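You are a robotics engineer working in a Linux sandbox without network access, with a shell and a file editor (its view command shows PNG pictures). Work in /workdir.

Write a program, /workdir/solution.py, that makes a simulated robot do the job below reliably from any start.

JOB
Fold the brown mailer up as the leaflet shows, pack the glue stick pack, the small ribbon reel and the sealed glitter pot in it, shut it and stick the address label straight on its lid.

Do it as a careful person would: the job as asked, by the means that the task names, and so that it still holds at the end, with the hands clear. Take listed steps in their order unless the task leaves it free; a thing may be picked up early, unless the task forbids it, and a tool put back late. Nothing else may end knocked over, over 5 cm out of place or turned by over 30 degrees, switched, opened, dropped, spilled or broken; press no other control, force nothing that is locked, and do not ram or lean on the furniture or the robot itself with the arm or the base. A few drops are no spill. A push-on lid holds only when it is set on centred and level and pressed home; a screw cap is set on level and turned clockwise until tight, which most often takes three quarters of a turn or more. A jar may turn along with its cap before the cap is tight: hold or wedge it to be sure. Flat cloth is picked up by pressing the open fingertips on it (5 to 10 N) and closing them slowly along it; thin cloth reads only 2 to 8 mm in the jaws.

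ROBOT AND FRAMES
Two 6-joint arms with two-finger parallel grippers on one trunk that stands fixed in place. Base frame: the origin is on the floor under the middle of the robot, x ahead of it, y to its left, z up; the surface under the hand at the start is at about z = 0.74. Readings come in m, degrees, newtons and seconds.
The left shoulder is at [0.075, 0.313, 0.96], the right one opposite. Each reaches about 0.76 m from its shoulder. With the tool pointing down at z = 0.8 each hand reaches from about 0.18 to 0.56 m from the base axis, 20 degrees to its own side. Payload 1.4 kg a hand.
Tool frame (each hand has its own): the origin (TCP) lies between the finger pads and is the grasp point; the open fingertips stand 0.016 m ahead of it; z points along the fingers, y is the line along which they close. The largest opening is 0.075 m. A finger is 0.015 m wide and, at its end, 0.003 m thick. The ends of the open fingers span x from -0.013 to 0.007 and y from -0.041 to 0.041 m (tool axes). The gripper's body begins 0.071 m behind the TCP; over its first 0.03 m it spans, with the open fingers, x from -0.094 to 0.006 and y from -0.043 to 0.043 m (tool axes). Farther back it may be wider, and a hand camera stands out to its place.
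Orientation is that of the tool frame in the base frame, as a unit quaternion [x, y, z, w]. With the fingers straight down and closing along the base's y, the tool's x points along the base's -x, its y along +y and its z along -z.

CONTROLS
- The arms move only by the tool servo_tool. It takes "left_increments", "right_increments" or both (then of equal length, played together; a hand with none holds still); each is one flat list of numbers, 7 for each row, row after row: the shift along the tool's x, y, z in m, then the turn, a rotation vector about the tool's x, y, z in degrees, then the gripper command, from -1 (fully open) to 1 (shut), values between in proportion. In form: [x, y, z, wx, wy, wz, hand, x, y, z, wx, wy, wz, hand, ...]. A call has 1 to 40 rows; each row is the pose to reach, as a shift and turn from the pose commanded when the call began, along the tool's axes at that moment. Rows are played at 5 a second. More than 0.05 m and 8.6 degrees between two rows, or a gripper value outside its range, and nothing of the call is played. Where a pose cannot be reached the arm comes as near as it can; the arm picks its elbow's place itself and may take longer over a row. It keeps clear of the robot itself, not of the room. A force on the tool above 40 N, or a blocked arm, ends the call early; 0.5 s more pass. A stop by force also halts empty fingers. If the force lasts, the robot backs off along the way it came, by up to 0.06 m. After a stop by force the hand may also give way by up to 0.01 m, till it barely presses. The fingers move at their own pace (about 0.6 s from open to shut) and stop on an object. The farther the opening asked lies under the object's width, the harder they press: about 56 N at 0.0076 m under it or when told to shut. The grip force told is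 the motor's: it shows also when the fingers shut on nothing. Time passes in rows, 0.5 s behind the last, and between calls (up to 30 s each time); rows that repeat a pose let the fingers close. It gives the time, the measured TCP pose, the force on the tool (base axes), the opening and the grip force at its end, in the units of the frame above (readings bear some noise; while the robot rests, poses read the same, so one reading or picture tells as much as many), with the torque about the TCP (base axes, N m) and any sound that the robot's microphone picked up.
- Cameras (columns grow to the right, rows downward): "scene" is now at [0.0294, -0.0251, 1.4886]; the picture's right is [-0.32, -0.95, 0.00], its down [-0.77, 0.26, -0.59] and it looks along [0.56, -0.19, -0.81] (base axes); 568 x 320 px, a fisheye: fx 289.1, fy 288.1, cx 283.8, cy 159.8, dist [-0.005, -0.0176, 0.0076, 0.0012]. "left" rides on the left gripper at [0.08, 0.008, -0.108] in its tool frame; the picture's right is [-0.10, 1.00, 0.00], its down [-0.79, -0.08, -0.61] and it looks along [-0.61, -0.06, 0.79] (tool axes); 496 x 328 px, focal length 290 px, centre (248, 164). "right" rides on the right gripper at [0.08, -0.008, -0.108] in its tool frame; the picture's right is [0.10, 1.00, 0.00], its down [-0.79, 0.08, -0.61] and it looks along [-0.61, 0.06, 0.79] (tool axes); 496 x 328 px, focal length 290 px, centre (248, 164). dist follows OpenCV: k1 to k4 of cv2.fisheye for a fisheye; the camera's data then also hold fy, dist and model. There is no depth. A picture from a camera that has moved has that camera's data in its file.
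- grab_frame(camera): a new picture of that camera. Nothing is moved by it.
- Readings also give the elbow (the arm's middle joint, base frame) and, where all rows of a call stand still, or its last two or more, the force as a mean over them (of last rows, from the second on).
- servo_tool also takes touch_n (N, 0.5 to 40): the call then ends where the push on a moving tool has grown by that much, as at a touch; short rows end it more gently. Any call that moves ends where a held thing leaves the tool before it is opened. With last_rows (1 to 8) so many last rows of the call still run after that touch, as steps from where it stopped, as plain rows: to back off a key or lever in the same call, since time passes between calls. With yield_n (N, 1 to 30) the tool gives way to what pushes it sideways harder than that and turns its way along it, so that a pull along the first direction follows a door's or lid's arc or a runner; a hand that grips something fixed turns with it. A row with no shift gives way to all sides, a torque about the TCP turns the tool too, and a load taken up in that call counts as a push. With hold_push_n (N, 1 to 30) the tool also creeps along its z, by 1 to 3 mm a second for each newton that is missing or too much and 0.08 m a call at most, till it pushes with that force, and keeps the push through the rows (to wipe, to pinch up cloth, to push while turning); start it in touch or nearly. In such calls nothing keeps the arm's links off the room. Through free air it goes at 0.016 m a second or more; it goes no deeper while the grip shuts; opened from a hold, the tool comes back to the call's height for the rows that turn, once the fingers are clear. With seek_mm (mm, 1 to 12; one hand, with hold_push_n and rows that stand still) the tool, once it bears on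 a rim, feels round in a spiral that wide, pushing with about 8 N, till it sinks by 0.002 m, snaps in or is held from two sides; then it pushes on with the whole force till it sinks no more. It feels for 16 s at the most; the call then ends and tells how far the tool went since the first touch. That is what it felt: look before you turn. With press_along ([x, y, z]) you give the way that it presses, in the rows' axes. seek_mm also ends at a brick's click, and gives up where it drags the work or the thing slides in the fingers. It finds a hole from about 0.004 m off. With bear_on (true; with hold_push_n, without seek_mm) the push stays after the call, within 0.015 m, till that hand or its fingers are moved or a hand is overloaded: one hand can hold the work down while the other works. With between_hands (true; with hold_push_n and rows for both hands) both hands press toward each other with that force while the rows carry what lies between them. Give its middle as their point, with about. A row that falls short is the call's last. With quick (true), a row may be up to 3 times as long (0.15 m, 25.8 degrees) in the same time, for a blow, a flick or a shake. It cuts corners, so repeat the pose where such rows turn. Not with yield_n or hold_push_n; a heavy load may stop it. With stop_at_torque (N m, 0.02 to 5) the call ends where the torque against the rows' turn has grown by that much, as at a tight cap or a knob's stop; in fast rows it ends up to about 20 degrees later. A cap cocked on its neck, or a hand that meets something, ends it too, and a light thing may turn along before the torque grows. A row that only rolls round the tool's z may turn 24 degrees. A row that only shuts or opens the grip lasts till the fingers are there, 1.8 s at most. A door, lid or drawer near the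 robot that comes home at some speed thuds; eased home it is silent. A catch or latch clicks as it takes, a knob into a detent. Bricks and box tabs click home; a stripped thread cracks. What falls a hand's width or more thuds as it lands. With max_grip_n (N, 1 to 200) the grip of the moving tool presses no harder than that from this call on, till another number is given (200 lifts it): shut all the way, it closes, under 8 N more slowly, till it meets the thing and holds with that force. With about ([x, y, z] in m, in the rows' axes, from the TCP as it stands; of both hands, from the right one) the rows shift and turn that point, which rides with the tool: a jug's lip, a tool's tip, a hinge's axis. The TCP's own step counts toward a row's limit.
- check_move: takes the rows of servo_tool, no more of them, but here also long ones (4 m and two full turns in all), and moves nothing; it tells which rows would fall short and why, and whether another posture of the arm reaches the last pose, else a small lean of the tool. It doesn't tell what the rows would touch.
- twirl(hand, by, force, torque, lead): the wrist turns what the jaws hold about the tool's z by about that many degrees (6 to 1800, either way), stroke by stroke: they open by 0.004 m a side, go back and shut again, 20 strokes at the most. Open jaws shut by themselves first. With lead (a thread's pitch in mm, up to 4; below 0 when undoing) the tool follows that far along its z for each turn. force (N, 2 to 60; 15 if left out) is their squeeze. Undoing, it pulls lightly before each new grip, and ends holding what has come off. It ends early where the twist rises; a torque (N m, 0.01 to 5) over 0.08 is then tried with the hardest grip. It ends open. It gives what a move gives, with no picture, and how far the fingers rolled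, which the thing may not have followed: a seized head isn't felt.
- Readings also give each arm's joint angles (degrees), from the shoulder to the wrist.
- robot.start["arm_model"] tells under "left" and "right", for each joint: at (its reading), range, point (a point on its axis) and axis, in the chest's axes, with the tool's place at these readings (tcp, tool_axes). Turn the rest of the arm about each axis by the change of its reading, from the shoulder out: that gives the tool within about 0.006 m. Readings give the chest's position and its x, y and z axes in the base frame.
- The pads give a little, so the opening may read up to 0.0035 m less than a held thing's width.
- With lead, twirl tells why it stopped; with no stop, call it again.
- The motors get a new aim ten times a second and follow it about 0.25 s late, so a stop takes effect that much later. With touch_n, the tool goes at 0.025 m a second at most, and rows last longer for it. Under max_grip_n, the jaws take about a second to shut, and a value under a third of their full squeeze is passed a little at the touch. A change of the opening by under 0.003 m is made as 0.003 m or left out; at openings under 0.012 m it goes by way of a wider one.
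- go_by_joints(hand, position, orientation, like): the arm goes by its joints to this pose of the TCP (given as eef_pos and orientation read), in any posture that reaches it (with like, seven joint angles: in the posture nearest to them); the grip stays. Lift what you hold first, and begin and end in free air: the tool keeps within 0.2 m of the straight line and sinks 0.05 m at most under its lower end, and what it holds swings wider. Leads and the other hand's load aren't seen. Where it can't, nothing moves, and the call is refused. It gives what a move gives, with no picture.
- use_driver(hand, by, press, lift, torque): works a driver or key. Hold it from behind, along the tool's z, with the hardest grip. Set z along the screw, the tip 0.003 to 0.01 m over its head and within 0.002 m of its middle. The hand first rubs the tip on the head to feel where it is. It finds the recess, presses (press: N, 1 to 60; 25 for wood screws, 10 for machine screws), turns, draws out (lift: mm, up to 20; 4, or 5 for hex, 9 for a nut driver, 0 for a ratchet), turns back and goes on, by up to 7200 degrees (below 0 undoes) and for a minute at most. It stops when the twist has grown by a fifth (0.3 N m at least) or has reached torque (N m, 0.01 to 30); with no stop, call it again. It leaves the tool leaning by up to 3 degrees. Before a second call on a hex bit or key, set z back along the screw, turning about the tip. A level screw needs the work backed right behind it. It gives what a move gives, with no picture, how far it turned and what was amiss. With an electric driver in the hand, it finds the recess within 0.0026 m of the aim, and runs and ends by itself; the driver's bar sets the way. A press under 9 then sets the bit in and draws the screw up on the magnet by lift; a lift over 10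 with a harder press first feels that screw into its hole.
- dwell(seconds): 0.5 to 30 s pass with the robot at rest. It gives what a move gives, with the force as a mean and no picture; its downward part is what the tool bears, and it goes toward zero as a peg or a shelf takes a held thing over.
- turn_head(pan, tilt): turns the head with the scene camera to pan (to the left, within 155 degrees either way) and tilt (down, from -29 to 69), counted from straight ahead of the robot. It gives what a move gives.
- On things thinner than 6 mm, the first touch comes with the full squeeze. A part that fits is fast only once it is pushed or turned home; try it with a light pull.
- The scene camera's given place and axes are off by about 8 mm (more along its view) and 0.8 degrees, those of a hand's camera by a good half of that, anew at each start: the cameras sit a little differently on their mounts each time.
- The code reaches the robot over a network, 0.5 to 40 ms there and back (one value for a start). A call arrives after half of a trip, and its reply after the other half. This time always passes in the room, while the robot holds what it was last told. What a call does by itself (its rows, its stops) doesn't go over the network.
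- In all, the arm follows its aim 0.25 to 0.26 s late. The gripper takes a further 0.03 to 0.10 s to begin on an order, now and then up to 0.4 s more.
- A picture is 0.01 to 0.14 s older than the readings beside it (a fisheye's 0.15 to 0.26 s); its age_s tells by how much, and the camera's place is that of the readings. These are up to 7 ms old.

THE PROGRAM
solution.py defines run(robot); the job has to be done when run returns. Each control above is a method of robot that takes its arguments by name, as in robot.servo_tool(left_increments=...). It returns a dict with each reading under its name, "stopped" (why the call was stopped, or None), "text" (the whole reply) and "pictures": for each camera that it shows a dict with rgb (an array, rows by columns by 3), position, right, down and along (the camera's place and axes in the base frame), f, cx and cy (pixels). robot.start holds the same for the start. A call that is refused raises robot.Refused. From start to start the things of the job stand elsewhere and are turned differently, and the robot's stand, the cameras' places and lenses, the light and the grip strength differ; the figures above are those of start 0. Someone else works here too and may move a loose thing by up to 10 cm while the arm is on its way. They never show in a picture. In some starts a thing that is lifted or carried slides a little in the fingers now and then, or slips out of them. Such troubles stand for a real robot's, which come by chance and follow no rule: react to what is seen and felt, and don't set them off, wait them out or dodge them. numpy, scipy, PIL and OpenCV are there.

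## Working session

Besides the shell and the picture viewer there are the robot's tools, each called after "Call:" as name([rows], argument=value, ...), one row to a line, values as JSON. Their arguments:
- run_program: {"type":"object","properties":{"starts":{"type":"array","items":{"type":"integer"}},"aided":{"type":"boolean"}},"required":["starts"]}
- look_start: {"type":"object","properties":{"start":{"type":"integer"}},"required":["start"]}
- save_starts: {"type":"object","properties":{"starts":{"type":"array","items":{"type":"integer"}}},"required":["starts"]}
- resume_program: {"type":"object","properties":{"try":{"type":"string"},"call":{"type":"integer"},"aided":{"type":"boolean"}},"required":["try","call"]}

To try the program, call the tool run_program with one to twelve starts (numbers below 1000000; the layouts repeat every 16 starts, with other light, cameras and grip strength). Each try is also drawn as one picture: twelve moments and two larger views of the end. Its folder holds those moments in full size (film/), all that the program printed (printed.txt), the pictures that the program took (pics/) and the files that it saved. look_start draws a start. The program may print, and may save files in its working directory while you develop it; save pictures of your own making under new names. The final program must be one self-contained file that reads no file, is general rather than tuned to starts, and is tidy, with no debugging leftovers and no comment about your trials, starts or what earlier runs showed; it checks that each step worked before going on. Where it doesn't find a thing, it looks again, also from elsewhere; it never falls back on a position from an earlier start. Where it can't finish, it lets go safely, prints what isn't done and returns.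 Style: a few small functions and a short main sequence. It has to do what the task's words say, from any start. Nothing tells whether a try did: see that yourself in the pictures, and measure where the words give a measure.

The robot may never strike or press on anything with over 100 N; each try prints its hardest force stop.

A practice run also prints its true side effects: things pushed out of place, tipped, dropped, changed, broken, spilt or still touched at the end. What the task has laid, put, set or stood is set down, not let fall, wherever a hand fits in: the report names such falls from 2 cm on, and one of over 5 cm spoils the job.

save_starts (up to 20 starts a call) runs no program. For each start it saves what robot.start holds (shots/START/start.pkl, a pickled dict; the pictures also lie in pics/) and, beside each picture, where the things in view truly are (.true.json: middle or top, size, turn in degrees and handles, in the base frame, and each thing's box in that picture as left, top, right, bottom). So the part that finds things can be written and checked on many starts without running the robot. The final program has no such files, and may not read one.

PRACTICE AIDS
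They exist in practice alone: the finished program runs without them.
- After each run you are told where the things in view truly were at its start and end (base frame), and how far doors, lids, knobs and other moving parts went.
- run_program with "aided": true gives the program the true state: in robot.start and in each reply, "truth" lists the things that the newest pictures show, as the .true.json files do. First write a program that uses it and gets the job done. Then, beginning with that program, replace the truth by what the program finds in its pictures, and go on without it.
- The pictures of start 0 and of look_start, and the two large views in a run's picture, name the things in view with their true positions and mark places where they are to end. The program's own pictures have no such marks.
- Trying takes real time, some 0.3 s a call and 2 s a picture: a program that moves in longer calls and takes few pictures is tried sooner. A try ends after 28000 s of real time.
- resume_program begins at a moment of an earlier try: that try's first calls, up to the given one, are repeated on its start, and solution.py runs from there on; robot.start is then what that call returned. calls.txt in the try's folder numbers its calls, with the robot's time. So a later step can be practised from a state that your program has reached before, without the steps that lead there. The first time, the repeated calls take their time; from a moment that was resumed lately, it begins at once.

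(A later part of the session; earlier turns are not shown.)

```bash
cd /workdir && cat src/88_label.py src/89_job.py src/90_main.py dev/full.py dev/debug.py
```

```text
# ---------------------------------------------------------------- the label

FEEDER_TOP, LID_TOP = 0.075, 0.0555
LABEL_U = 0.02    # the leaflet shows the label this far to the right of the lid's middle
BITE = 0.014      # how far the label's free end goes between the jaws
DIP = 40          # the slope at which the label is brought onto the lid


def pincer(place, dip, swing):
    """A tool that closes from above and below, points along v, is swung to the left and then dipped."""
    return spin(-dip * place.u) @ spin(swing * Z) @ frame(place.v, -place.u)


def label_way(mailer, height, swing, shift=(0, 0)):
    """The way that holds the label's near end at this height over the lid, with its far end over or on its place."""
    free = 0.075 - BITE
    v = 0.038 - np.sqrt(free ** 2 - min(height, free * sind(DIP)) ** 2)
    return Way(mailer.at(LABEL_U + 0.004 + shift[0], v + shift[1], LID_TOP + height), pincer(mailer, DIP, swing), step=0.005)


def label_grasp(rig, seen):
    """The ways to look at the label, to come to its free end and to take it, and the tool's swing, with which the lid is in reach too."""
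    label, choices = Place([*seen.centre[:2], seen.yaw]), []
    for swing in 24, 31, 38, 45:
        low = label_way(rig.mailer(), 0.005, swing)
        for dip in 25, 35, 45:
            way = Way(label.at(0.004, BITE - 0.0375, seen.centre[2] - TABLE - 0.001), pincer(label, dip, swing), 0.03, step=0.012)
            before = way._replace(tip=way.tip - 0.028 * label.v + 0.003 * Z)
            ways = [raised(backed(way, 0.05), 0.035), before, way]
            choices.append((rig.ease('right', [*ways, raised(way, 0.05), low]) - dip / 5 - abs(swing - 31) / 5, ways, swing))
    return max(choices, key=lambda choice: choice[0])[1:]


def peel_label(rig):
    """Take the label off its feeder."""
    park(rig, 'right', wide=True)
    seen = search(rig, LABEL, [0.45, -0.35, TABLE + FEEDER_TOP], 0.3)
    viewpoint = label_grasp(rig, seen)[0][0]
    rig.arrive({'right': [raised(viewpoint, 0.03), viewpoint]})
    seen = rig.spot_label('right', seen.centre, seen.yaw)
    if not seen:
        raise Trouble('the label is no longer there')
    (_, before, way), swing = label_grasp(rig, seen)
    rig.arrive({'right': [before, way]})
    if rig.grip('right', 0) > 0.002:
        rig.grip('right', way.opening)
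        rig.arrive({'right': [before]})
        raise Trouble('the jaws caught the feeder')
    rig.load['right'] = Load(way, swing)
    rig.arrive({'right': [Way(way.tip + height * Z, way.R, step=0.008) for height in (0.02, 0.05)]})


def overlook_lid(rig):
    """Bring the left camera over the lid."""
    rig.arrive({'left': [Way(rig.mailer().at(-0.03, -0.01, 0.185), rig.mailer().tool(-25, -15, 150))]})
    rig.glance('left')
    return rig.mailer()


def label_on_lid(rig):
    return rig.spot_label('left', overlook_lid(rig).at(LABEL_U, 0, LID_TOP), rig.known.pose[2])


def line_up_label(rig):
    """Hold the label over the lid and correct its place by the other hand's camera. Tells the swing and the shift."""
    mailer, swing, shift = overlook_lid(rig), rig.load['right'].angle, np.zeros(2)
    for _ in range(4):
        rig.arrive({'right': [label_way(mailer, 0.055, swing, shift)._replace(step=0.03)]})
        due = rig.pose('right')[0] + (0.0375 - BITE) * (cosd(DIP) * mailer.v - sind(DIP) * Z) - 0.004 * mailer.u
        seen = rig.spot_label('left', due, rig.known.pose[2], -DIP - 3)
        if not seen:
            rig.load.clear()
            raise Trouble('the label is not in the hand')
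        missed, turn = (due - seen.centre) @ mailer.axes[:, :2] - shift, rig.known.pose[2] - seen.yaw
        swing, shift = swing + turn, shift + missed + [(0.0375 - BITE) * sind(turn), 0]
        if abs(turn) < 1.5 and np.abs(missed).max() < 0.003:
            break
    return swing, shift


def lay_label(rig, swing, shift):
    """Lay the label down from its far end, hold that with the other hand, and draw the fingers out."""
    mailer = rig.mailer()
    ways = [label_way(mailer, height, swing, shift) for height in (0.04, 0.03, 0.02, 0.012, 0.007)]
    rig.move({'right': ways})
    hold = touching(mailer.at(LABEL_U, 0.02, LID_TOP), mailer.tool(-30, 0, 270))
    come_down(rig, {'left': hold})
    press(rig, 'left', hold, 6)
    loose = ways[-1]._replace(tip=ways[-1].tip + 0.007 * spin(-DIP * mailer.u) @ Z, opening=0.014)
    out = loose._replace(tip=loose.tip + 0.022 * mailer.u - 0.014 * mailer.v + 0.003 * Z)
    rig.load.clear()
    rig.arrive({'right': [loose, out, out._replace(tip=out.tip + 0.04 * mailer.u + 0.005 * Z, step=0.012)]})
    let_go(rig, {'left': hold}, 0.02)
    park(rig, 'right')


def rub_label(rig):
    """Press the label on all over."""
    mailer = rig.mailer()
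    for v, u in (0.026, 0.012), (0.026, -0.012), (0, -0.012), (0, 0.012), (-0.026, 0.012), (-0.026, -0.012):
        dab = touching(mailer.at(LABEL_U + u, v, LID_TOP), mailer.tool(-20, -10, 270))
        rig.move({'left': [raised(dab, 0.012), dab._replace(step=0.004), dab._replace(force=-7 * Z), dab._replace(force=-7 * Z), raised(dab, 0.012)]})


# ---------------------------------------------------------------- the job

def first_place(room):
    """Where the blank is to lie across the table, with room for a hand at its front edge."""
    return room.place_for(np.vstack([RIM_POINT[OUTER, :2], [(u, -0.14) for u in (-0.06, -0.01, 0.04)]]), np.array([0.38, 0.03, 180]), 0.35)


def second_place(room):
    """Where the mailer is to face the robot, with room for its side walls, its open lid and the hands."""
    needed = [(u, v) for u in np.linspace(-0.215, 0.23, 12) for v in np.arange(-0.06, 0.11, 0.02)] + [(u, 0.19) for u in np.arange(-0.08, 0.1, 0.02)]
    return room.place_for(np.array(needed), np.array([0.405, -0.04, -90]), 0.39)


def get_ready(rig):
    """Find the blank and the free room on the table, and learn the errors of both arms."""
    park(rig, *SIDE, wide=True)
    rig.known.state[POSE] = 0.42, -0.05, 0
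    view = find_mailer(rig, range(0, 360, 5))
    rig.room = Room(rig.known.state, view)
    for hand in SIDE:
        calibrate(rig, hand)


def start_walls(rig):
    """Turn the blank so that it lies between the hands, and give its back and front creases a first bend."""
    if rig.known.angle('back') < 12:
        turn_flat_blank(rig, first_place(rig.room))
    start_back_wall(rig)
    start_front_wall(rig)


def fold_back_wall(rig):
    if rig.known.angle('back') < 80:
        bend_back_wall(rig)


def face_mailer(rig):
    """Turn the mailer's front to the robot, in a place with room on both sides."""
    goal = second_place(rig.room)
    if misses(rig.known.pose, goal) > 0.015:
        carry(rig, goal)


def fold_front_wall(rig):
    if rig.known.angle('back') > LEANING + 6:
        lean_lid(rig)
    if rig.known.angle('front') < 78:
        bend_front_wall(rig)


def fold_ears(rig, hand):
    hold = hold_base(rig, OTHER[hand], 20)
    for wall in 'back', 'front':
        if rig.known.angle(f'{hand} {wall} ear') < 70:
            bend_ear(rig, hand, wall)
    let_go(rig, {OTHER[hand]: hold})


def roll_wall(rig, hand):
    """Raise a side wall, roll its inner wall over the ears and press the tab home."""
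    angle, clicks = lambda panel: rig.known.angle(f'{hand} {panel}'), rig.clicks
    hold = hold_base(rig, OTHER[hand], 17)
    if angle('top') + angle('inner') < 30:
        raise_side(rig, hand)
        crease_top(rig, hand)
    if hand == 'right' and angle('outer') < 80:
        square_walls(rig)
    if angle('outer') < 80:
        roll_side(rig, hand)
    click_tab(rig, hand, seat_tab(rig, hand))
    let_go(rig, {OTHER[hand]: hold})
    for panel in 'outer', 'top', 'inner':
        rig.known.expect(f'{hand} {panel}', 90 if rig.clicks > clicks else 55, 1)
    if rig.clicks == clicks:
        raise Trouble('the tab did not click')


def fold_wing(rig, hand):
    hold = hold_middle(rig, OTHER[hand])
    bend_wing(rig, hand)
    rig.arrive({OTHER[hand]: [hold._replace(force=0 * Z, step=0.02), backed(hold, 0.07), backed(hold, 0.16)]})


def fold_flap(rig):
    hold = hold_wall(rig, 'left', 14)
    bend_flap(rig, 'right')
    let_go(rig, {'left': hold}, 0.03)


def pack(rig, thing):
    if 'left' not in rig.load or rig.width('left') < 0.01:
        slipped = rig.load.pop('left', None)
        park(rig, 'left', wide=True)
        seen, mailer = search(rig, thing, [0.45, 0.2, TABLE + 0.022], 0.38), rig.mailer()
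        if slipped and np.all(np.abs((seen.centre - mailer.origin) @ mailer.axes[:, :2]) < [0.08, 0.05]):
            return
        pick(rig, thing, seen)
    lay_in(rig, thing)


def shut(rig):
    hold = hold_wall(rig, 'left', 18)
    tuck_flap(rig)
    let_go(rig, {'left': hold}, 0.03)
    park(rig, 'left')
    press_lid(rig)


def stick_label(rig):
    if 'right' not in rig.load and not label_on_lid(rig):
        peel_label(rig)
    if 'right' in rig.load:
        lay_label(rig, *line_up_label(rig))
    rub_label(rig)
    if not label_on_lid(rig):
        raise Trouble('the label is not on the lid')


# Each step names the creases that are measured after it, with the least angles that they have to show.
TRIES = 4
Step = namedtuple('Step', 'name action arguments goals')
JOB = [
    Step('finding the blank', get_ready, (), {}),
    Step('starting the walls', start_walls, (), {'back': 20, 'front': 10}),
    Step('folding the back wall', fold_back_wall, (), {'back': 80}),
    Step('turning the mailer', face_mailer, (), {'back': 70}),
    Step('folding the front wall', fold_front_wall, (), {'back': 60, 'front': 78}),
    *(Step(f'folding the {hand} ears', fold_ears, (hand,), {'back': 60, 'front': 70, f'{hand} back ear': 70, f'{hand} front ear': 70})
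      for hand in ('left', 'right')),
    *(step for hand in ('right', 'left') for step in (
        Step(f'starting the {hand} wall', start_side, (hand,), {f'{hand} outer': 14}),
        Step(f'rolling the {hand} wall', roll_wall, (hand,), {f'{hand} outer': 80, f'{hand} inner': 70}))),
    *(Step(f'folding the {hand} wing', fold_wing, (hand,), {'lid': -60, f'{hand} wing': 80}) for hand in ('right', 'left')),
    Step('folding the tuck flap', fold_flap, (), {'lid': -60, 'flap': 35}),
    *(Step(f'packing the {thing.name}', pack, (thing,), {'lid': -80, 'flap': 20}) for thing in (PACK, REEL, POT)),
    Step('shutting the lid', shut, (), {'lid': 85}),
    Step('sticking the label on', stick_label, (), {'lid': 85})]


def carry_out(rig, step):
    """Do a step and look whether it worked; if not, back off and do it again."""
    trouble = None
    for _ in range(TRIES):
        try:
            if trouble:
                retreat(rig, *SIDE)
                survey(rig, step.goals)
            step.action(rig, *step.arguments)
            survey(rig, step.goals)
            for crease, least in step.goals.items():
                if rig.known.angle(crease) < least:
                    raise Trouble(f'the {crease} did not stay bent')
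            return
        except (Trouble, ValueError, rig.robot.Refused) as error:
            trouble = error
    raise Trouble(trouble)


def leave(rig):
    """Put back what is still held, and take both hands out of the way."""
    retreat(rig, *SIDE)
    for hand, (taken, _) in rig.load.items():
        park(rig, hand)
        rig.arrive({hand: [raised(taken, 0.07)._replace(opening=0.), raised(taken, 0.003)._replace(opening=0., step=0.01)]})
        rig.grip(hand, taken.opening, max_grip_n=200)
        rig.arrive({hand: [backed(taken, 0.07)]})
    park(rig, *SIDE, wide=True)


def run(robot):
    rig, undone = Rig(robot), list(JOB)
    try:
        while undone:
            carry_out(rig, undone[0])
            undone.pop(0)
    except Trouble as trouble:
        print(f'Gave up because {trouble}. Not done:', ', '.join(step.name for step in undone))
    try:
        leave(rig)
    except Trouble as trouble:
        print(f'The hands may not be clear: {trouble}')
TRIES = 3
def test(robot): go(robot)


# ================================================================ DEBUG (not part of the final program)
import pickle, time, traceback, os, glob, builtins
np.set_printoptions(precision=1, suppress=True, linewidth=200)
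_log = open('log.txt', 'w', buffering=1)
def log(*a, **k): builtins.print(*a, file=_log, **k)
def fmt(v): return '(' + ' '.join(f'{x:.0f}' for x in v) + ')'
def short(n): return n.replace('brown mailer ', '').replace(' wall', '').replace('lid wing', 'wing').replace('tuck ', '')
def tiny(n): return n.replace('right ', 'R').replace('left ', 'L').replace(' ear', 'E')
class Proxy:
    def __init__(s, robot): s.r = robot; s.start = robot.start; s.Refused = robot.Refused; s.calls = 0; s.T = {}; s.seen = []; s.note(robot.start); s.t0 = time.time(); s.time = 0
    def note(s, r):
        if r.get('truth'): s.seen = [short(t['name']) for t in r['truth']]
        for t in r.get('truth') or []: s.T[short(t['name'])] = t
        s.time = r.get('time_s', 0)
    def __getattr__(s, name):
        def call(**kw):
            s.calls += 1; r = getattr(s.r, name)(**kw); s.note(r)
            extra = [l for l in r.get('text', '').split('\n') if l and not l.startswith(('left_', 'right_', 'time_s', 'chest', 'head', 'left joints', 'right joints', 'stops so far'))]
            if extra and name != 'grab_frame': log('   >>', ' | '.join(extra)[:300])
            return r
        return call
    shown = {}
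    def changed(s):
        o = [n for n in sorted(s.T) if 'now' in s.T[n] and abs(s.T[n]['now'] - s.shown.get(n, 0)) > 0.9]
        s.shown.update({n: s.T[n]['now'] for n in o})
        return ' '.join(f"{tiny(n)}={s.T[n]['now']:.0f}" for n in o)
    def angles(s):
        m = s.T.get('brown mailer')
        if not m: return ''
        return f"{fmt(1000 * np.array(m['centre']))} {m['yaw']:.0f} t{m['tilt']} " + s.changed()
_move, _view, _take, _wait = Rig.move, Rig.view, Estimate.take_in, Rig.wait
_shots = []
def _dbg_move(rig, paths, *a, **k):
    who = [f.name for f in traceback.extract_stack()[:-1] if not f.name.startswith(('_', '<')) and f.name not in ('step_through', 'move', 'arrive', 'trace')][-1]
    try: _move(rig, paths, *a, **k)
    except Trouble as t:
        log('   !!', t, {h: [round(rig.command(h, w)[1]) for w in ws] for h, ws in paths.items()}); raise
    finally:
        m = rig.mailer(); o = f'{rig.robot.calls} {who}:'
        for h, ws in paths.items():
            tip = rig.pose(h)[0]
            o += f" {h[0]}{fmt(m.axes.T @ (tip - m.origin) * 1000)} e{fmt(m.axes.T @ (tip - ws[-1].tip) * 1000)} F{fmt(m.axes.T @ rig.reply[h + '_contact_force'])} w{rig.width(h) * 1000:.0f}" + (f"/{rig.reply[h + '_finger_force']:.0f}N" if rig.reply[h + '_finger_force'] > 1 and rig.width(h) > 0.0008 else '')
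        if who != 'park': log(o, '|', rig.robot.angles())
_grip = Rig.grip
def _dbg_grip(rig, hand, opening, **k):
    w = _grip(rig, hand, opening, **k); m = rig.mailer()
    log(f"{rig.robot.calls} grip {hand[0]}{fmt(m.axes.T @ (rig.pose(hand)[0] - m.origin) * 1000)} F{fmt(m.axes.T @ rig.reply[hand + '_contact_force'])} w{w * 1000:.1f}/{rig.reply[hand + '_finger_force']:.0f}N |", rig.robot.angles()); return w
Rig.grip = _dbg_grip
def _dbg_wait(rig, s):
    _wait(rig, s)
    if s > 0.6: log(rig.robot.calls, 'wait', s, '|', rig.robot.angles())
def _dbg_view(rig, camera):
    t = dict(rig.robot.T); v = _view(rig, camera); global _rig; _rig = rig
    pickle.dump(dict(name=camera, picture=v.picture, poses=v.poses, openings=v.openings, state=rig.known.state.copy(), covariance=rig.known.covariance.copy(), truth=dict(rig.robot.T), seen=rig.robot.seen), open(f'view{rig.robot.calls:04d}.pkl', 'wb'))
    return v
def _dbg_take(known, view):
    before = known.state.copy(); ok = _take(known, view); f = support(known.state, view); o = ''
    if view.name in SIDE:
        rel = lambda st: Place(st[POSE]).axes.T @ (as_it_is(view.name, st[ARM[view.name]], *view.poses[view.name])[0] - Place(st[POSE]).origin) * 1000
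        o = f'dtip{fmt(rel(known.state) - rel(before))}'
    log(f'{_rig.robot.calls}   look {view.name} {"ok" if ok else "FAIL"} n{len(f)} {f.mean() if len(f) else 0:.2f} {o} {fmt(known.pose * [1000, 1000, 1])}', ' '.join(f'{tiny(c)}={known.angle(c):.0f}~{known.spread(c):.0f}' for c in CREASES if abs(known.angle(c)) > 2.5), '|', _rig.robot.angles())
    return ok
Rig.move, Rig.view, Estimate.take_in, Rig.wait = _dbg_move, _dbg_view, _dbg_take, _dbg_wait
def mark(rig, name):
    pickle.dump(dict(calls=rig.robot.calls, T=rig.robot.T, state=rig.known.state, covariance=rig.known.covariance, rig={k: v for k, v in vars(rig).items() if k not in ('robot', 'reply', 'known', 'room', 'last', 'load')}, room=vars(rig.room) if getattr(rig, 'room', None) else None), open(f'mark_{name}.pkl', 'wb'))
    log(f'== {name}: call {rig.robot.calls}, t={rig.robot.time:.0f} s, real {time.time() - rig.robot.t0:.0f} s')
def begin(robot, run=None, name=None):
    rig = Rig(Proxy(robot))
    if run:
        d = pickle.load(open(glob.glob(f'/workdir/runs/{run}*/mark_{name}.pkl')[0], 'rb'))
        if d.get('room'): rig.room = Room.__new__(Room); vars(rig.room).update(d['room'])
        vars(rig).update(d['rig']); rig.known.state, rig.known.covariance, rig.robot.calls = d['state'], d['covariance'], d['calls']; rig.robot.T = {**d['T'], **rig.robot.T}
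    return rig
def run(robot):
    try: test(robot)
    except Exception: log(traceback.format_exc()[-900:])
def cheat(rig):
    for c in CREASES:
        t = rig.robot.T.get(c) or rig.robot.T.get(c.replace(' top', ' top'))
        if t and 'now' in t: rig.known.expect(c, t['now'], 1.5)
TRUE = {'glue stick pack': 'glue stick pack', 'ribbon reel': 'small ribbon reel', 'glitter pot': 'sealed glitter pot', 'label': 'address label'}
_spot = Rig.spot
def _dbg_spot(rig, camera, thing, *a, **k):
    s = _spot(rig, camera, thing, *a, **k); t = rig.robot.T.get(TRUE[thing.name])
    log(f'{rig.robot.calls}   spot {camera} {thing.name}:', s and f'{fmt(s.centre * 1000)} y{s.yaw:.1f} f{s.fit:.2f}', t and f"| {fmt(np.array(t['centre']) * 1000)} y{t['yaw']:.0f} t{t['tilt']}")
    if CHEAT and t and camera != 'scene' and thing in (REEL, POT) and (not s or np.linalg.norm((s.centre - t['centre'])[:2]) > 0.015):
        log('   CHEAT spot'); m = rig.robot.T['brown mailer']; s = Sight(np.array(t['centre']) + np.r_[rig.known.pose[:2] - m['centre'][:2], 0], 0., 1.)
    return s
Rig.spot = _dbg_spot
_spot_label = Rig.spot_label
def _dbg_spot_label(rig, camera, *a, **k):
    s = _spot_label(rig, camera, *a, **k); t = rig.robot.T.get('address label')
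    log(f'{rig.robot.calls}   spot {camera} label:', s and f'{fmt(s.centre * 1000)} y{s.yaw:.1f} f{s.fit:.2f}', t and f"| {fmt(np.array(t['centre']) * 1000)} y{t['yaw']:.0f} t{t['tilt']}")
    return s
Rig.spot_label = _dbg_spot_label
def items(rig):
    m = rig.robot.T.get('brown mailer')
    if m:
        p = Place([*m['centre'][:2], m['yaw']])
        log('   items', ' '.join(f"{k.split()[-1]}{fmt(p.axes.T @ (t['centre'] - p.origin) * 1000)} y{wrap(t['yaw'] - m['yaw']):.0f} t{t['tilt']}" for k in TRUE.values() for t in [rig.robot.T.get(k)] if t))

CHEAT = False
_survey = survey
def survey(rig, creases):
    before = {c: rig.known.angle(c) for c in creases}; t0 = time.process_time()
    _survey(rig, creases); T = rig.robot.T
    log(f'{rig.robot.calls} SURVEY', ' '.join(f"{tiny(c)} {before[c]:.0f}>{rig.known.angle(c):.0f}/{T.get(c, {}).get('now', np.nan):.0f}" for c in creases), f'cpu{time.process_time() - t0:.1f}')
    pickle.dump(dict(creases=list(creases), before=before), open(f'survey{rig.robot.calls:04d}.pkl', 'wb'))
    if CHEAT:
        for c in CREASES:
            if 'now' in T.get(c, {}) and abs(T[c]['now'] - rig.known.angle(c)) > 8 and c in creases: log('   CHEAT', c); rig.known.expect(c, T[c]['now'], 2)
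_retreat = retreat
def retreat(rig, *hands):
    import sys
    log('   TROUBLE', sys._getframe(1).f_locals.get('trouble', 'inner')); _retreat(rig, *hands)
def go(robot, run=None, first=0, last=99):
    rig = begin(robot, run, f's{first}') if run else begin(robot)
    for k, step in list(enumerate(JOB, -1))[first + bool(run):last + 1]:
        log('--', k, step.name); carry_out(rig, step); mark(rig, f's{k + 1}')
        if 'pack' in step.name or 'label' in step.name: items(rig)
    leave(rig); log('ALL DONE')
```

```bash
cd /workdir && cat src/40_vision.py src/45_things.py; cat mk.sh final.sh sm.sh lg.sh dev/ed.py
```

```text
# ---------------------------------------------------------------- fitting the model to pictures

ARM = {'left': slice(0, 11), 'right': slice(11, 22)}
MOUNT = {'left': slice(22, 28), 'right': slice(28, 34), 'scene': slice(34, 40)}
JITTER, POSE, ANGLES = slice(40, 46), slice(46, 49), slice(49, 49 + len(CREASES))
ARM_SPREAD = [.01, .006, .004, .7, .7, 1, 1, 1, 3, 2, 2]
ARM_DRIFT = [.0005] * 3 + [0, 0, .05, .05, .05, .15, .15, .15]
MOUNT_SPREAD = {'left': [.003] * 3 + [.4] * 3, 'right': [.003] * 3 + [.4] * 3, 'scene': [.006] * 3 + [.6] * 3}
JITTER_SPREAD = {'left': [.001] * 3 + [.25] * 3, 'right': [.001] * 3 + [.25] * 3, 'scene': [.0003] * 3 + [.03] * 3}

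View = namedtuple('View', 'name picture poses openings brown light')


def make_view(name, picture, poses, openings):
    rgb = cv2.GaussianBlur(np.float32(picture['rgb']), (0, 0), 0.6)
    red, blue, light = rgb[..., 0], rgb[..., 2], rgb.mean(2)
    cast = min(1.3, np.percentile((red / (blue + 1))[light >= min(60, np.median(light))], 30))
    return View(name, picture, poses, openings, red - cast * blue, light)


def true_camera(state, view):
    """The camera's true place and axes, and how each entry of the state moves it."""
    place, axes = camera_of(view.picture)
    twists = np.zeros((len(state), 6))
    if view.name in SIDE:
        tip, R = view.poses[view.name]
        true_tip, true_R, twists[ARM[view.name]] = as_it_is(view.name, state[ARM[view.name]], tip, R)
        place, axes = true_tip + true_R @ R.T @ (place - tip), true_R @ R.T @ axes
    twists[MOUNT[view.name]] = twists[JITTER] = np.vstack([shifts(axes.T), turns(axes.T, place)])
    error = state[MOUNT[view.name]] + state[JITTER]
    return (place + axes @ error[:3], axes @ spin(error[3:])), twists


def behind_arms(state, view, eye, points):
    """Which points an arm hides from the eye."""
    balls = np.vstack([arm_balls(hand, *as_it_is(hand, state[ARM[hand]], *view.poses[hand])[:2], view.openings[hand])
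                       for hand in SIDE])
    balls = balls[np.linalg.norm(balls[:, :3] - eye, axis=1) > 0.08]
    rays, centres = points - eye, balls[:, :3] - eye
    along = np.clip(unit(rays) @ centres.T, 0, np.linalg.norm(rays, axis=1)[:, None])
    misses = (centres ** 2).sum(1) + along ** 2 - 2 * along * (unit(rays) @ centres.T)
    return (misses < (balls[:, 3] + 0.003) ** 2).any(1)


Edges = namedtuple('Edges', 'index pixels steps shade J')


def visible_edges(state, view, chosen=slice(None)):
    """The rim points that should show as edges, with their pixels, a pixel's step outward and their Jacobian.

    Where more card lies beyond an edge, its shade tells whether that should be lighter (1) or darker (-1).
    """
    camera, camera_twists = true_camera(state, view)
    eye, index = camera[0], np.arange(len(RIM_PANEL))[chosen]
    R, t, twists = fold(state[POSE], state[ANGLES])
    faces = R[:, :, 2] * np.sign(((eye - t) * R[:, :, 2]).sum(1) - HALF_CARD)[:, None]
    panel = RIM_PANEL[index]
    out, face = np.einsum('nij,nj->ni', R[panel], RIM_OUT[index]), faces[panel]
    points = np.einsum('nij,nj->ni', R[panel], RIM_POINT[index]) + t[panel] + HALF_CARD * face
    rays, pixel = unit(points - eye), np.linalg.norm(points - eye, axis=1)[:, None] / view.picture['f']
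    normal = unit(np.cross(np.cross(face, out), rays))
    normal *= np.sign((normal * out).sum(1))[:, None]
    step = normal * pixel
    shows = (first_hit(R, t, eye, points - 2 * step - 0.0005 * out) == panel) & ((points - eye) @ camera[1][:, 2] > 0.04)
    beyond = first_hit(R, t, eye, points + 2 * step + 0.002 * normal)
    shade = np.where(beyond < 0, 0, np.fix(2.5 * (faces[beyond, 2].clip(0) - face[:, 2].clip(0))).clip(-1, 1))
    shows &= ((beyond < 0) | (shade != 0)) & ~behind_arms(state, view, eye, points)
    points = points - 2 * HALF_CARD * face * (RIM_CUT[index] & (shade > 0) & ((face * normal).sum(1) < 0))[:, None]
    wrench = np.hstack([normal, np.cross(points, normal)]) / pixel
    J = -wrench @ camera_twists.T
    J[:, POSE.start:] = wrench @ twists.T * np.hstack([np.ones((len(index), 3)), RIM_CARRIED[index]])
    pixels = project(view.picture, camera, points)
    shows &= ((pixels > 3) & (pixels < np.array(view.brown.shape[::-1]) - 4)).all(1)
    steps = project(view.picture, camera, points + step) - pixels
    return Edges(*(column[shows] for column in (index, pixels, steps, shade, J)))


def edge_offsets(view, edges, reach):
    """How many pixels farther out than expected the edges lie; nan where none is within reach."""
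    offsets = np.arange(-np.ceil(np.max(reach, initial=1)) - 1, np.ceil(np.max(reach, initial=1)) + 1.1, 0.5)
    spots = edges.pixels[:, None] + offsets[:, None] * edges.steps[:, None]
    inner = edges.shade[:, None] != 0
    profile = np.where(inner, -0.5 * edges.shade[:, None] * sample(view.light, spots), sample(view.brown, spots))
    fall, offsets = np.nan_to_num(profile[:, :-3] - profile[:, 3:]), offsets[:-3] + 0.75
    least = np.where(inner, 0.06, 0.15) * (np.abs(profile[:, :-3]) + 15)
    peak = (fall[:, 1:-1] >= fall[:, :-2]) & (fall[:, 1:-1] >= fall[:, 2:]) & (fall > least)[:, 1:-1]
    worth = peak * fall[:, 1:-1] * (1 - (offsets[1:-1] / np.reshape(reach, (-1, 1)) / 1.2) ** 2)
    best, rows = worth.argmax(1) + 1, np.arange(len(spots))
    a, b, c = (fall[rows, best + k] for k in (-1, 0, 1))
    return np.where(worth.max(1) > 0, offsets[best] + 0.25 * (a - c) / (a - 2 * b + c - 1e-6), np.nan)


def support(state, view, chosen=slice(None)):
    """For each rim point that should show, how well it lies on an edge (0 to 1)."""
    return np.nan_to_num(np.exp(-(edge_offsets(view, visible_edges(state, view, chosen), 3) / 1.5) ** 2))


def refine(mean, covariance, view, state, narrowings=(1, .7, .5, .35, .2, .1, .05, 0)):
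    """One picture's update of a Kalman filter, iterated from this state."""
    prior, spread = np.linalg.inv(covariance), covariance
    for narrowing in narrowings:
        edges = visible_edges(state, view)
        reach = np.clip(2.5 * narrowing * np.sqrt((edges.J @ covariance * edges.J).sum(1)), 3, 40)
        offsets = edge_offsets(view, edges, reach)
        J, reach, offsets = (a[np.isfinite(offsets)] for a in (edges.J, reach, offsets))
        change = 0 * state
        for _ in range(4):
            weights = 0.4 / (1 + ((offsets - J @ change) * 3 / reach) ** 2) ** 2 * 3 / reach
            spread = np.linalg.inv(prior + J.T * weights @ J)
            change = spread @ (J.T @ (weights * offsets) - prior @ (state - mean))
        state = state + change
    return state, (spread + spread.T) / 2


def scan_crease(state, view, crease, span):
    """The state with this crease at the angle, within the span, that fits the picture best."""
    k, trials = CREASES.index(crease), []
    for change in np.arange(-span, span + 1, 3.):
        trial = state.copy()
        trial[ANGLES.start + k] += change
        fits = support(trial, view, RIM_CARRIED[:, k])
        trials.append(((fits - 0.2).sum() - (change / span) ** 2, trial))
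    return max(trials, key=lambda trial: trial[0])[1]


def search_pose(state, view, yaws):
    """The state with the mailer at the place and the yaw where its outline matches the picture best."""
    camera, cell, half = true_camera(state, view)[0], 0.004, 80
    xs, ys = np.arange(-0.12, 0.95, cell), np.arange(-0.7, 0.7, cell)
    table = np.stack(np.broadcast_arrays(xs[:, None], ys, TABLE), -1)
    brown = np.nan_to_num(sample(view.brown / (view.light + 20), project(view.picture, camera, table)))
    brown = np.float32(np.clip(brown - np.median(brown[100:200, 100:250]).clip(max=0.05), 0, 0.2))
    trials = []
    for yaw in yaws:
        R, t, _ = fold([*state[POSE][:2], yaw], state[ANGLES])
        shape = np.zeros((2 * half + 1,) * 2, np.uint8)
        for panel, Q, shift in zip(PANELS.values(), R, t):
            rays = panel.outline @ Q.T + shift - camera[0]
            flat = camera[0][:2] + rays[:, :2] * (TABLE - camera[0][2]) / rays[:, 2:] - state[POSE][:2]
            cv2.fillPoly(shape, [np.int32(np.round(flat[:, ::-1] / cell + half))], 1)
        inside, around = shape - cv2.erode(shape, np.ones((7, 7))), cv2.dilate(shape, np.ones((7, 7))) - shape
        match = cv2.matchTemplate(brown, np.float32(inside / inside.sum() - around / around.sum()), cv2.TM_CCORR)
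        i, j = np.unravel_index(match.argmax(), match.shape)
        trials.append((match[i, j], xs[i + half], ys[j + half], yaw))
    state = state.copy()
    state[POSE] = max(trials)[1:]
    return state


def fingertip_pixels(light, expected):
    """Where the dark fingertips end near the expected pixels; nan if that isn't clear."""
    found = []
    for x, y in np.int32(expected):
        window = cv2.resize(light[y - 26:y + 34, x - 30:x + 30], None, fx=4, fy=4)
        labels = cv2.connectedComponents(np.uint8(window < (np.percentile(window[-30:], 15) + np.median(window[:24])) / 2))[1]
        ys, xs = np.nonzero(labels == np.bincount(labels[-1], minlength=2)[1:].argmax() + 1)
        top = ys.min(initial=len(labels))
        found.append([xs[ys < top + 6].mean() / 4 + x - 30.4, top / 4 + y - 26.5] if 0 < top < 210 else [np.nan] * 2)
    return np.array(found)


class Estimate:
    """All that is known of the arms' errors, the cameras' mounts and the mailer."""

    def __init__(self):
        spread = np.r_[ARM_SPREAD, ARM_SPREAD, *MOUNT_SPREAD.values(), np.ones(9), [0.5] * len(CREASES)]
        self.state, self.covariance = np.zeros(len(spread)), np.diag(spread ** 2)

    @property
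    def pose(self):
        return self.state[POSE].copy()

    def angle(self, crease):
        return self.state[ANGLES][CREASES.index(crease)]

    def spread(self, crease):
        return np.sqrt(self.covariance.diagonal()[ANGLES][CREASES.index(crease)])

    def doubt(self, entries, spread):
        self.covariance[entries, entries] += np.diag(np.square(spread))

    def reset(self, entries, values, spread):
        self.state[entries] = values
        self.covariance[entries, :] = self.covariance[:, entries] = 0
        self.doubt(entries, spread)

    def expect(self, crease, angle, spread=10):
        k = ANGLES.start + CREASES.index(crease)
        self.reset(slice(k, k + 1), angle, [spread])

    def take_in(self, view):
        """Fit the model to a picture. Tells whether it fitted; if not, the estimate stays as it was."""
        self.reset(JITTER, 0, JITTER_SPREAD[view.name])
        if view.name in SIDE:
            self.doubt(ARM[view.name], ARM_DRIFT)
        state, covariance = refine(self.state, self.covariance, view, self.state)
        doubtful = [crease for crease in CREASES if self.spread(crease) > 5]
        for crease in doubtful:
            state = scan_crease(state, view, crease, 3 * round(self.spread(crease)))
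        if doubtful:
            state, covariance = refine(self.state, self.covariance, view, state, (.1, .05, 0, 0))
        fits = support(state, view)
        if len(fits) < 20 or fits.mean() < 0.5:
            return False
        self.state, self.covariance = state, covariance
        return True

    def measure(self, views, creases):
        """Set these creases, one after the other, to the angles at which their panels fit the pictures best."""
        states = []
        for view in views:
            self.reset(JITTER, 0, JITTER_SPREAD[view.name])
            states.append(refine(self.state, self.covariance, view, self.state)[0])
        order = [CREASES.index(crease) for crease in creases]
        for n, k in enumerate(order):
            angles = np.arange(-3 if PANELS[CREASES[k]].parent == 'base' else -60, 115, 3.)
            chosen, scores = RIM_CARRIED[:, k] & ~RIM_CARRIED[:, [j for j in order[n + 1:] if carries(CREASES[k], CREASES[j])]].any(1), []
            for angle in angles:
                for state in states:
                    state[ANGLES.start + k] = angle
                scores.append(sum((support(state, view, chosen) - 0.3).sum() for state, view in zip(states, views)))
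            best = angles[np.argmax(scores - 3 * np.tanh(np.abs(angles - self.angle(CREASES[k])) / 30))]
            self.expect(CREASES[k], best, 3)
            for state in states:
                state[ANGLES.start + k] = best

    def take_in_fingertips(self, views):
        """Tie a hand's camera to its fingertips, from pictures with one opening and changing backgrounds."""
        view = views[-1]
        camera, twists = true_camera(self.state, view)
        tip, R, _ = as_it_is(view.name, self.state[ARM[view.name]], *view.poses[view.name])
        points = np.array([tip + R @ [0.005, s * (view.openings[view.name] / 2 + 0.0015), 0] for s in (-1, 1)])
        expected = project(view.picture, camera, points)
        missed = (fingertip_pixels(np.percentile([v.light for v in views], 75, axis=0), expected) - expected).ravel()
        J = np.zeros((4, len(self.state)))
        for k in range(len(self.state))[MOUNT[view.name]]:
            moved = points - 1e-3 * (twists[k, :3] + np.cross(twists[k, 3:], points))
            J[:, k] = 1e3 * (project(view.picture, camera, moved) - expected).ravel()
        J, missed = J[np.isfinite(missed)], missed[np.isfinite(missed)]
        gain = self.covariance @ J.T @ np.linalg.inv(J @ self.covariance @ J.T + np.eye(len(J)))
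        self.state, self.covariance = self.state + gain @ missed, self.covariance - gain @ J @ self.covariance


# ---------------------------------------------------------------- finding the items and the label

# The tint tells the thing's own colour by the logarithms of red to green and of green to blue; the share is
# how much of the thing shows it at least, the rest being white. The spread is that of its height and its turns.
Thing = namedtuple('Thing', 'name corners tint share spread')
Sight = namedtuple('Sight', 'centre yaw fit')


def block(*size):
    return np.array([(x, y, z) for x in (-1, 1) for y in (-1, 1) for z in (-1, 1)]) * size / 2


def drum(diameter, height):
    return np.array([(cosd(a), sind(a), z) for a in range(0, 360, 12) for z in (-1, 1)]) * [diameter, diameter, height] / 2


PACK = Thing('glue stick pack', block(0.028, 0.104, 0.018), lambda warm, yellow: (warm < -0.3) & (yellow < 0.35), 0.3, (0.004, 20, 4, 40))
REEL = Thing('ribbon reel', drum(0.053, 0.022), lambda warm, yellow: warm > 0.48, 0, (0.004, 1, 15, 15))
POT = Thing('glitter pot', drum(0.039, 0.025), lambda warm, yellow: (warm < 0) & (yellow > 0.35), 0.08, (0.004, 1, 15, 15))
LABEL = Thing('label', block(0.05, 0.075, 0), lambda warm, yellow: warm == np.inf, 0, (0.002, 20, 2, 2))


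def white_masks(red, blue):
    """Guesses at what is white: a disc round a reel's dark hub, all above some brightness, or pale patches that edges enclose."""
    smooth = cv2.GaussianBlur(blue, (0, 0), 1.2)
    hub = cv2.erode(smooth, cv2.circle(np.zeros((19, 19), np.uint8), (9, 9), 9, 1)) - cv2.dilate(smooth, np.ones((3, 3)))
    if hub.max() > 0.35:
        yield cv2.circle(np.zeros(blue.shape, np.uint8), cv2.minMaxLoc(hub)[3], 27, 1, -1) > 0
    for drop in np.arange(0.08, 1.3, 0.06):
        yield blue > blue.max() - drop
    slope = np.linalg.norm(np.gradient(cv2.GaussianBlur(np.dstack([red, blue]), (0, 0), 0.8), axis=(0, 1)), axis=(0, 3))
    pale = (red - blue < 0.35) & (blue > np.percentile(blue, 90) - 0.6)
    for least in 0.02, 0.03, 0.045, 0.07:
        _, patches, stats, _ = cv2.connectedComponentsWithStats(np.uint8(slope < least), connectivity=4)
        small = (stats[:, cv2.CC_STAT_AREA] > 80) & (stats[:, cv2.CC_STAT_AREA] < 5000)
        yield cv2.dilate(np.uint8(small[patches] & pale & (slope < least)), np.ones((5, 5))) > 0


def outlines(view, camera, thing, near, reach):
    """The convex outlines of blobs in the thing's colours, as they would lie on a level plane round a point."""
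    corner, kernel = near[:2] - reach, np.ones((9, 9))
    cells = np.stack(np.meshgrid(*[np.arange(0, 2 * reach, 0.001)] * 2), -1) + corner
    pixels = np.float32(project(view.picture, camera, np.dstack([cells, np.full(cells.shape[:2], near[2])])))
    red, green, blue = cv2.split(np.log(cv2.remap(np.float32(view.picture['rgb']), pixels, None, cv2.INTER_LINEAR) + 8))
    tinted = cv2.morphologyEx(np.uint8(thing.tint(red - green, green - blue)), cv2.MORPH_OPEN, np.ones((3, 3)))
    for white in [red - green < -glare for glare in (9, 0.18, 0.1)] if thing is PACK else white_masks(red, blue):
        mask = cv2.morphologyEx(cv2.morphologyEx(tinted | white, cv2.MORPH_CLOSE, kernel), cv2.MORPH_OPEN, kernel)
        for blob in cv2.findContours(mask, cv2.RETR_LIST, cv2.CHAIN_APPROX_SIMPLE)[0]:
            (x, y, w, h), hull, area = cv2.boundingRect(blob), cv2.convexHull(blob), -cv2.contourArea(blob, True)
            if area > 0.75 * cv2.contourArea(hull) and tinted[y:y + h, x:x + w].sum() >= thing.share * area:
                yield np.float32(hull[:, 0] / 1000 + corner)


def shadow(points, eye, height):
    """The convex outline that these points cover, seen from the eye, on a plane at this height."""
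    flat = eye[:2] + (points - eye)[:, :2] * (height - eye[2]) / (points - eye)[:, 2:]
    return flat[cv2.convexHull(np.float32(flat), returnPoints=False)[:, 0]]


def beyond(hull, points):
    out = unit(np.roll(hull, -1, 0) - hull) @ [[0, -1], [1, 0]]
    return (points @ out.T - (hull * out).sum(1)).max(1)


def fit_outline(thing, outline, eye, height):
    """The pose in which the thing would show this outline, and how well it does (0 to 1)."""
    middle, size, angle = cv2.minAreaRect(outline)
    start, ring = np.r_[middle, height, (angle + 90 * (size[0] > size[1])) % 180 - 180, 0, 0], np.vstack([outline, outline[:1]])
    run = np.r_[0, np.cumsum(np.linalg.norm(np.diff(ring, axis=0), axis=1))]
    points, spread = between(np.linspace(0, run[-1], 48), run, ring).T, np.r_[0.02, 0.02, thing.spread]

    def hull(change):
        pose = start + change * spread
        return shadow(pose[:3] + Rotation.from_euler('ZXY', pose[3:], degrees=True).apply(thing.corners), eye, height)

    best = least_squares(lambda change: np.r_[np.arcsinh(beyond(hull(change), points) / 0.002), change], np.zeros(6), max_nfev=20)
    areas = [cv2.contourArea(np.float32(shape)) for shape in (outline, hull(best.x))]
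    pose = start + best.x * spread
    return Sight(pose[:3], pose[3], min(areas) / max(areas) - best.cost / 60)


def sight(state, view, thing, near, reach):
    """Where the picture shows the thing, within reach of a point and at about its height; None if nowhere."""
    camera, (width, length, _) = true_camera(state, view)[0], np.ptp(thing.corners, axis=0)
    postures = [thing] + [thing._replace(corners=thing.corners[:, ::-1], spread=PACK.spread)] * (thing in (PACK, POT))
    sights = [fit_outline(posture, outline, camera[0], near[2]) for outline in outlines(view, camera, thing, near, reach)
              if 0.55 < cv2.contourArea(outline) / width / length < 2.5 and 0.8 < max(cv2.minAreaRect(outline)[1]) / length < 2.2
              for posture in postures]
    return max((seen for seen in sights if seen.fit > 0.5), key=lambda seen: seen.fit, default=None)


def sight_label(state, view, near, yaw, tilt=0):
    """The pose, close to this one, in which the label's rim is brightest against its surroundings; None if there is none."""
    camera, random = true_camera(state, view)[0], np.random.default_rng(0)
    image = cv2.GaussianBlur(np.log(np.float32(view.picture['rgb'][..., 2]) + 8), (0, 0), 0.7)
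    outward = np.repeat([X, Y, -X, -Y], 10, 0)
    rim = (outward + np.tile(np.linspace(-0.9, 0.9, 10), 4)[:, None] * np.cross(Z, outward)) * LABEL.corners.max(0)
    spread = np.array([0.03, 0.03, 0.008, 12, 6, 3])
    start, changes = np.r_[near, yaw, tilt, 0], random.uniform(-1, 1, (12000, 6)) * [1, 1, 0.5, 1, 0.5, 0]
    for width in 0.003, 0.003, 0.002, 0.002, 0.0015, 0.001, 0.001:
        poses = start + changes * spread
        R = Rotation.from_euler('ZXY', poses[:, 3:], degrees=True)
        inner, outer = (sample(image, project(view.picture, camera, poses[:, None, :3] + (rim + side * outward) @ R.inv().as_matrix()))
                        for side in (-width, width))
        fits = np.nan_to_num(np.tanh((inner - outer) / 0.3)).mean(1) - 0.03 * (changes[:, 2:] ** 2).sum(1)
        best = np.argsort(-fits)[:30]
        changes = changes[best].repeat(50, 0) + random.normal(0, width, (1500, 6)) * [25, 25, 70, 50, 70, 70]
    return Sight(poses[best, :3].mean(0), poses[best, 3].mean(), fits[best[0]]) if fits[best[0]] > 0.62 else None
#!/bin/bash
cd /workdir; cat src/[1-8]*.py dev/debug.py "$@" > solution.py; python3 -c "import ast;ast.parse(open('solution.py').read())"
#!/bin/sh
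cat /workdir/src/[1-9]*.py > /workdir/solution.py
#!/bin/bash
# summary of a multi-start run
for d in $(ls -d /workdir/runs/${1}_* | sort -V); do echo "## $(basename $d) $(grep '^==' $d/log.txt | tail -1)"; grep -E "TROUBLE|!!|^[A-Za-z<].*(Error|Trouble|Slip)|ALL DONE" $d/log.txt | cut -c1-${2:-110}; done
#!/bin/bash
d=/workdir/runs/${1}; [ -d $d ] || d=$(ls -d /workdir/runs/${1}* | tail -1); echo $d; cat $d/log.txt | sed -E "s/ 74[01]\) / /; s/ t0 / /" | cut -c1-${2:-150}
def sub(f,a,b,n=1):
    f=f if '/' in f else __import__('glob').glob(f'/workdir/src/{f}*')[0]
    s=open(f).read(); assert a in s,(f,a[:70]); open(f,'w').write(s.replace(a,b,n))
def cut(f,a,b,new):
    f=f if '/' in f else __import__('glob').glob(f'/workdir/src/{f}*')[0]
    s=open(f).read(); i=s.index(a); j=s.index(b,i) if b else len(s); open(f,'w').write(s[:i]+new+s[j:])
```

```bash
cd /workdir && ./sm.sh 097 200 | head -80; cat dev/dry2.py
```

```text
## 097_start0 == s18: call 460, t=0 s, real 2109 s
   TROUBLE the ribbon reel was missed
   TROUBLE inner
ALL DONE
## 097_start1 == s18: call 432, t=0 s, real 2067 s
   TROUBLE inner
ALL DONE
## 097_start2 == s7: call 150, t=0 s, real 833 s
   !! a move ended early: stopped in row 10 (left hand): the arm was blocked; the commanded pose is now the measured one {'left': [54]}
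   !! a move ended early: stopped in row 10 (left hand): the arm was blocked; the commanded pose is now the measured one {'right': [41]}
   TROUBLE a move ended early: stopped in row 10 (left hand): the arm was blocked; the commanded pose is now the measured one
   !! a move ended early: stopped in row 30 (right hand): the force on the tool passed its limit at 51 N (the readings are from after the stop); the commanded pose is now the measured one {'right': [4
   TROUBLE a move ended early: stopped in row 30 (right hand): the force on the tool passed its limit at 51 N (the readings are from after the stop); the commanded pose is now the measured one
<run_path>.Trouble: the tab did not click
## 097_start3 == s17: call 457, t=0 s, real 2149 s
   TROUBLE the left wing did not stay bent
   TROUBLE the flap was missed
   !! a pose is out of reach {'right': [-11, -20, -20]}
   TROUBLE a pose is out of reach
   TROUBLE the label is not to be seen
<run_path>.Trouble: the label is not to be seen
## 097_start4 == s17: call 466, t=0 s, real 2103 s
   TROUBLE the lid did not stay bent
   TROUBLE the label is not in the hand
   TROUBLE the label is not to be seen
<run_path>.Trouble: the label is not to be seen
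## 097_start5 == s0: call 30, t=0 s, real 102 s
   TROUBLE the blank could not be turned
   TROUBLE the blank could not be turned
<run_path>.Trouble: the blank could not be turned
## 097_start6 == s18: call 435, t=0 s, real 2030 s
   TROUBLE inner
ALL DONE
## 097_start7 == s18: call 475, t=0 s, real 2116 s
   TROUBLE the lid did not stay bent
   TROUBLE inner
ALL DONE
## 097_start10 == s14: call 358, t=0 s, real 1644 s
   !! a move ended early: stopped in row 4 (left hand): the held thing left the tool; the commanded pose is now the measured one {'left': [25, 25]}
   TROUBLE a move ended early: stopped in row 4 (left hand): the held thing left the tool; the commanded pose is now the measured one
   !! a move ended early: out of reach {'left': [-11, -17, -17]}
   TROUBLE a move ended early: out of reach
   !! a move ended early: out of reach {'left': [-11, -17, -17]}
   TROUBLE a move ended early: out of reach
   !! a move ended early: out of reach {'left': [-11, -17, -17]}
<run_path>.Trouble: a move ended early: out of reach
## 097_start13 == s7: call 166, t=0 s, real 905 s
   !! a move ended early: stopped in row 1 (right hand): the force on the tool passed its limit at 40 N (the readings are from after the stop); the commanded pose is now the measured one {'right': [44
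   TROUBLE a move ended early: stopped in row 1 (right hand): the force on the tool passed its limit at 40 N (the readings are from after the stop); the commanded pose is now the measured one
   TROUBLE the side wall was missed
<run_path>.Trouble: the side wall was missed
## 097_start14 == s18: call 490, t=0 s, real 2193 s
   TROUBLE the lid did not stay bent
   TROUBLE inner
ALL DONE
## 097_start15 == s18: call 437, t=0 s, real 2062 s
   TROUBLE inner
ALL DONE
"""Dry run: adaptation angles, arm-arm margins and clearance from the layout's things."""
exec(open('/workdir/dev/dry.py').read().split("if __name__")[0])
L=pickle.load(open('/workdir/dev/layouts.pkl','rb'))
def room_of(s):
    fs=sorted(glob.glob(f'/workdir/runs/*_start{s}/mark_s0.pkl'))
    if fs:
        d=pickle.load(open(fs[-1],'rb')); v=load_view(sorted(glob.glob(fs[-1][:-11]+'view*'))[0])[0]; return Room(d['state'],v),d['state']
    r=pickle.load(open(f'/workdir/shots/{s}/start.pkl','rb')); v=view_of(dict(read=r,cam='scene',pic=r['pictures']['scene'])); k=Estimate(); m=L[s]['brown mailer']
    k.reset(POSE,[*m['centre'][:2],m['yaw']],(.01,.01,3)); k.take_in(v); return Room(k.state,v),k.state
def report(rig,rec,room=None,layout=None):
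    adapt={}; arm={}; hit={}
    for step,who,hands,a,b,ang,pose in rec:
        key=('L' if 'left' in step else 'R' if 'right' in step else '')+who
        rig.known.state[POSE]=pose; c=dict(b)
        for h in hands:
            try: c[h]=rig.adapted(h,b[h]); adapt[key+':'+h[0]]=max(adapt.get(key+':'+h[0],0),np.linalg.norm(spin_between(b[h].R,c[h].R)))
            except Trouble: adapt[key+':'+h[0]]=99
            if room is not None and 'pack' not in step and 'label' not in step:
                for t in .33,.66,1:
                    B=hand_balls(a[h].tip+(b[h].tip-a[h].tip)*t,a[h].R@spin(spin_between(a[h].R,c[h].R)*t),b[h].opening); up=B[:,2]-TABLE
                    g=np.hypot(room.clearance(B),np.maximum(0,up-np.where(B[:,1]<pose[1],0.075,0.012)))-B[:,3]
                    if g.min()<0.012: k=key+':'+h[0]+('F' if B[g.argmin(),1]<pose[1] else 'B'); hit[k]=min(hit.get(k,1),g.min())
                    for n in 'glue stick pack','small ribbon reel','sealed glitter pot':
                        it=L[layout][n]; d=Place([*it['centre'][:2],it['yaw']]); q=(B[:,:3]-d.origin)@d.axes
                        flat=np.hypot(*np.maximum(0,np.abs(q[:,:2])-np.array(it['size'][:2])/2).T) if 'pack' in n else np.maximum(0,np.hypot(*q[:,:2].T)-it['size'][0]/2)
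                        g=np.hypot(flat,np.maximum(0,B[:,2]-it['foot_top_z'][1]))-B[:,3]
                        if g.min()<0.012: k=key+':'+h[0]+n.split()[-1]; hit[k]=min(hit.get(k,1),g.min())
        if np.linalg.norm(c['left'].tip-c['right'].tip)<0.35:
            C={h:forward(h,rig.command(h,w)[0]) for h,w in c.items()}; Bc={h:arm_balls(h,*C[h][:2],0.) for h in c}
            g=min(1000*np.linalg.norm(C['left'][3][4]-C['right'][3][4])-155,1000*min(np.min(np.linalg.norm(Bc[p][-12:,None,:3]-Bc[q][None,18:,:3],axis=2)-Bc[q][None,18:,3]) for p,q in (('left','right'),('right','left')))-75)
            arm[key]=min(arm.get(key,99),g)
    print('  adapt',' '.join(f'{k}={v:.0f}' for k,v in adapt.items() if v>3),'| arm',' '.join(f'{k}={v:.0f}' for k,v in arm.items() if v<0),'| hit',' '.join(f'{k}={1000*v:.0f}' for k,v in hit.items() if v<0.006))
if __name__=='__main__':
    if sys.argv[1]=='grid':
        for spec in sys.argv[2:]:
            x,y,x1,y1=map(float,spec.split(',')); print(spec); report(*dry(x,y,(x1,y1,178)))
    else:
        for s in map(int,sys.argv[1:]):
            room,state=room_of(s); g1,g2=first_place(room),second_place(room); print(s,g1[:2],g2[:2]); report(*dry(*g2[:2],g1,(L[s%16]['address label']['centre'],L[s%16]['address label']['yaw'])),room,s%16)
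```

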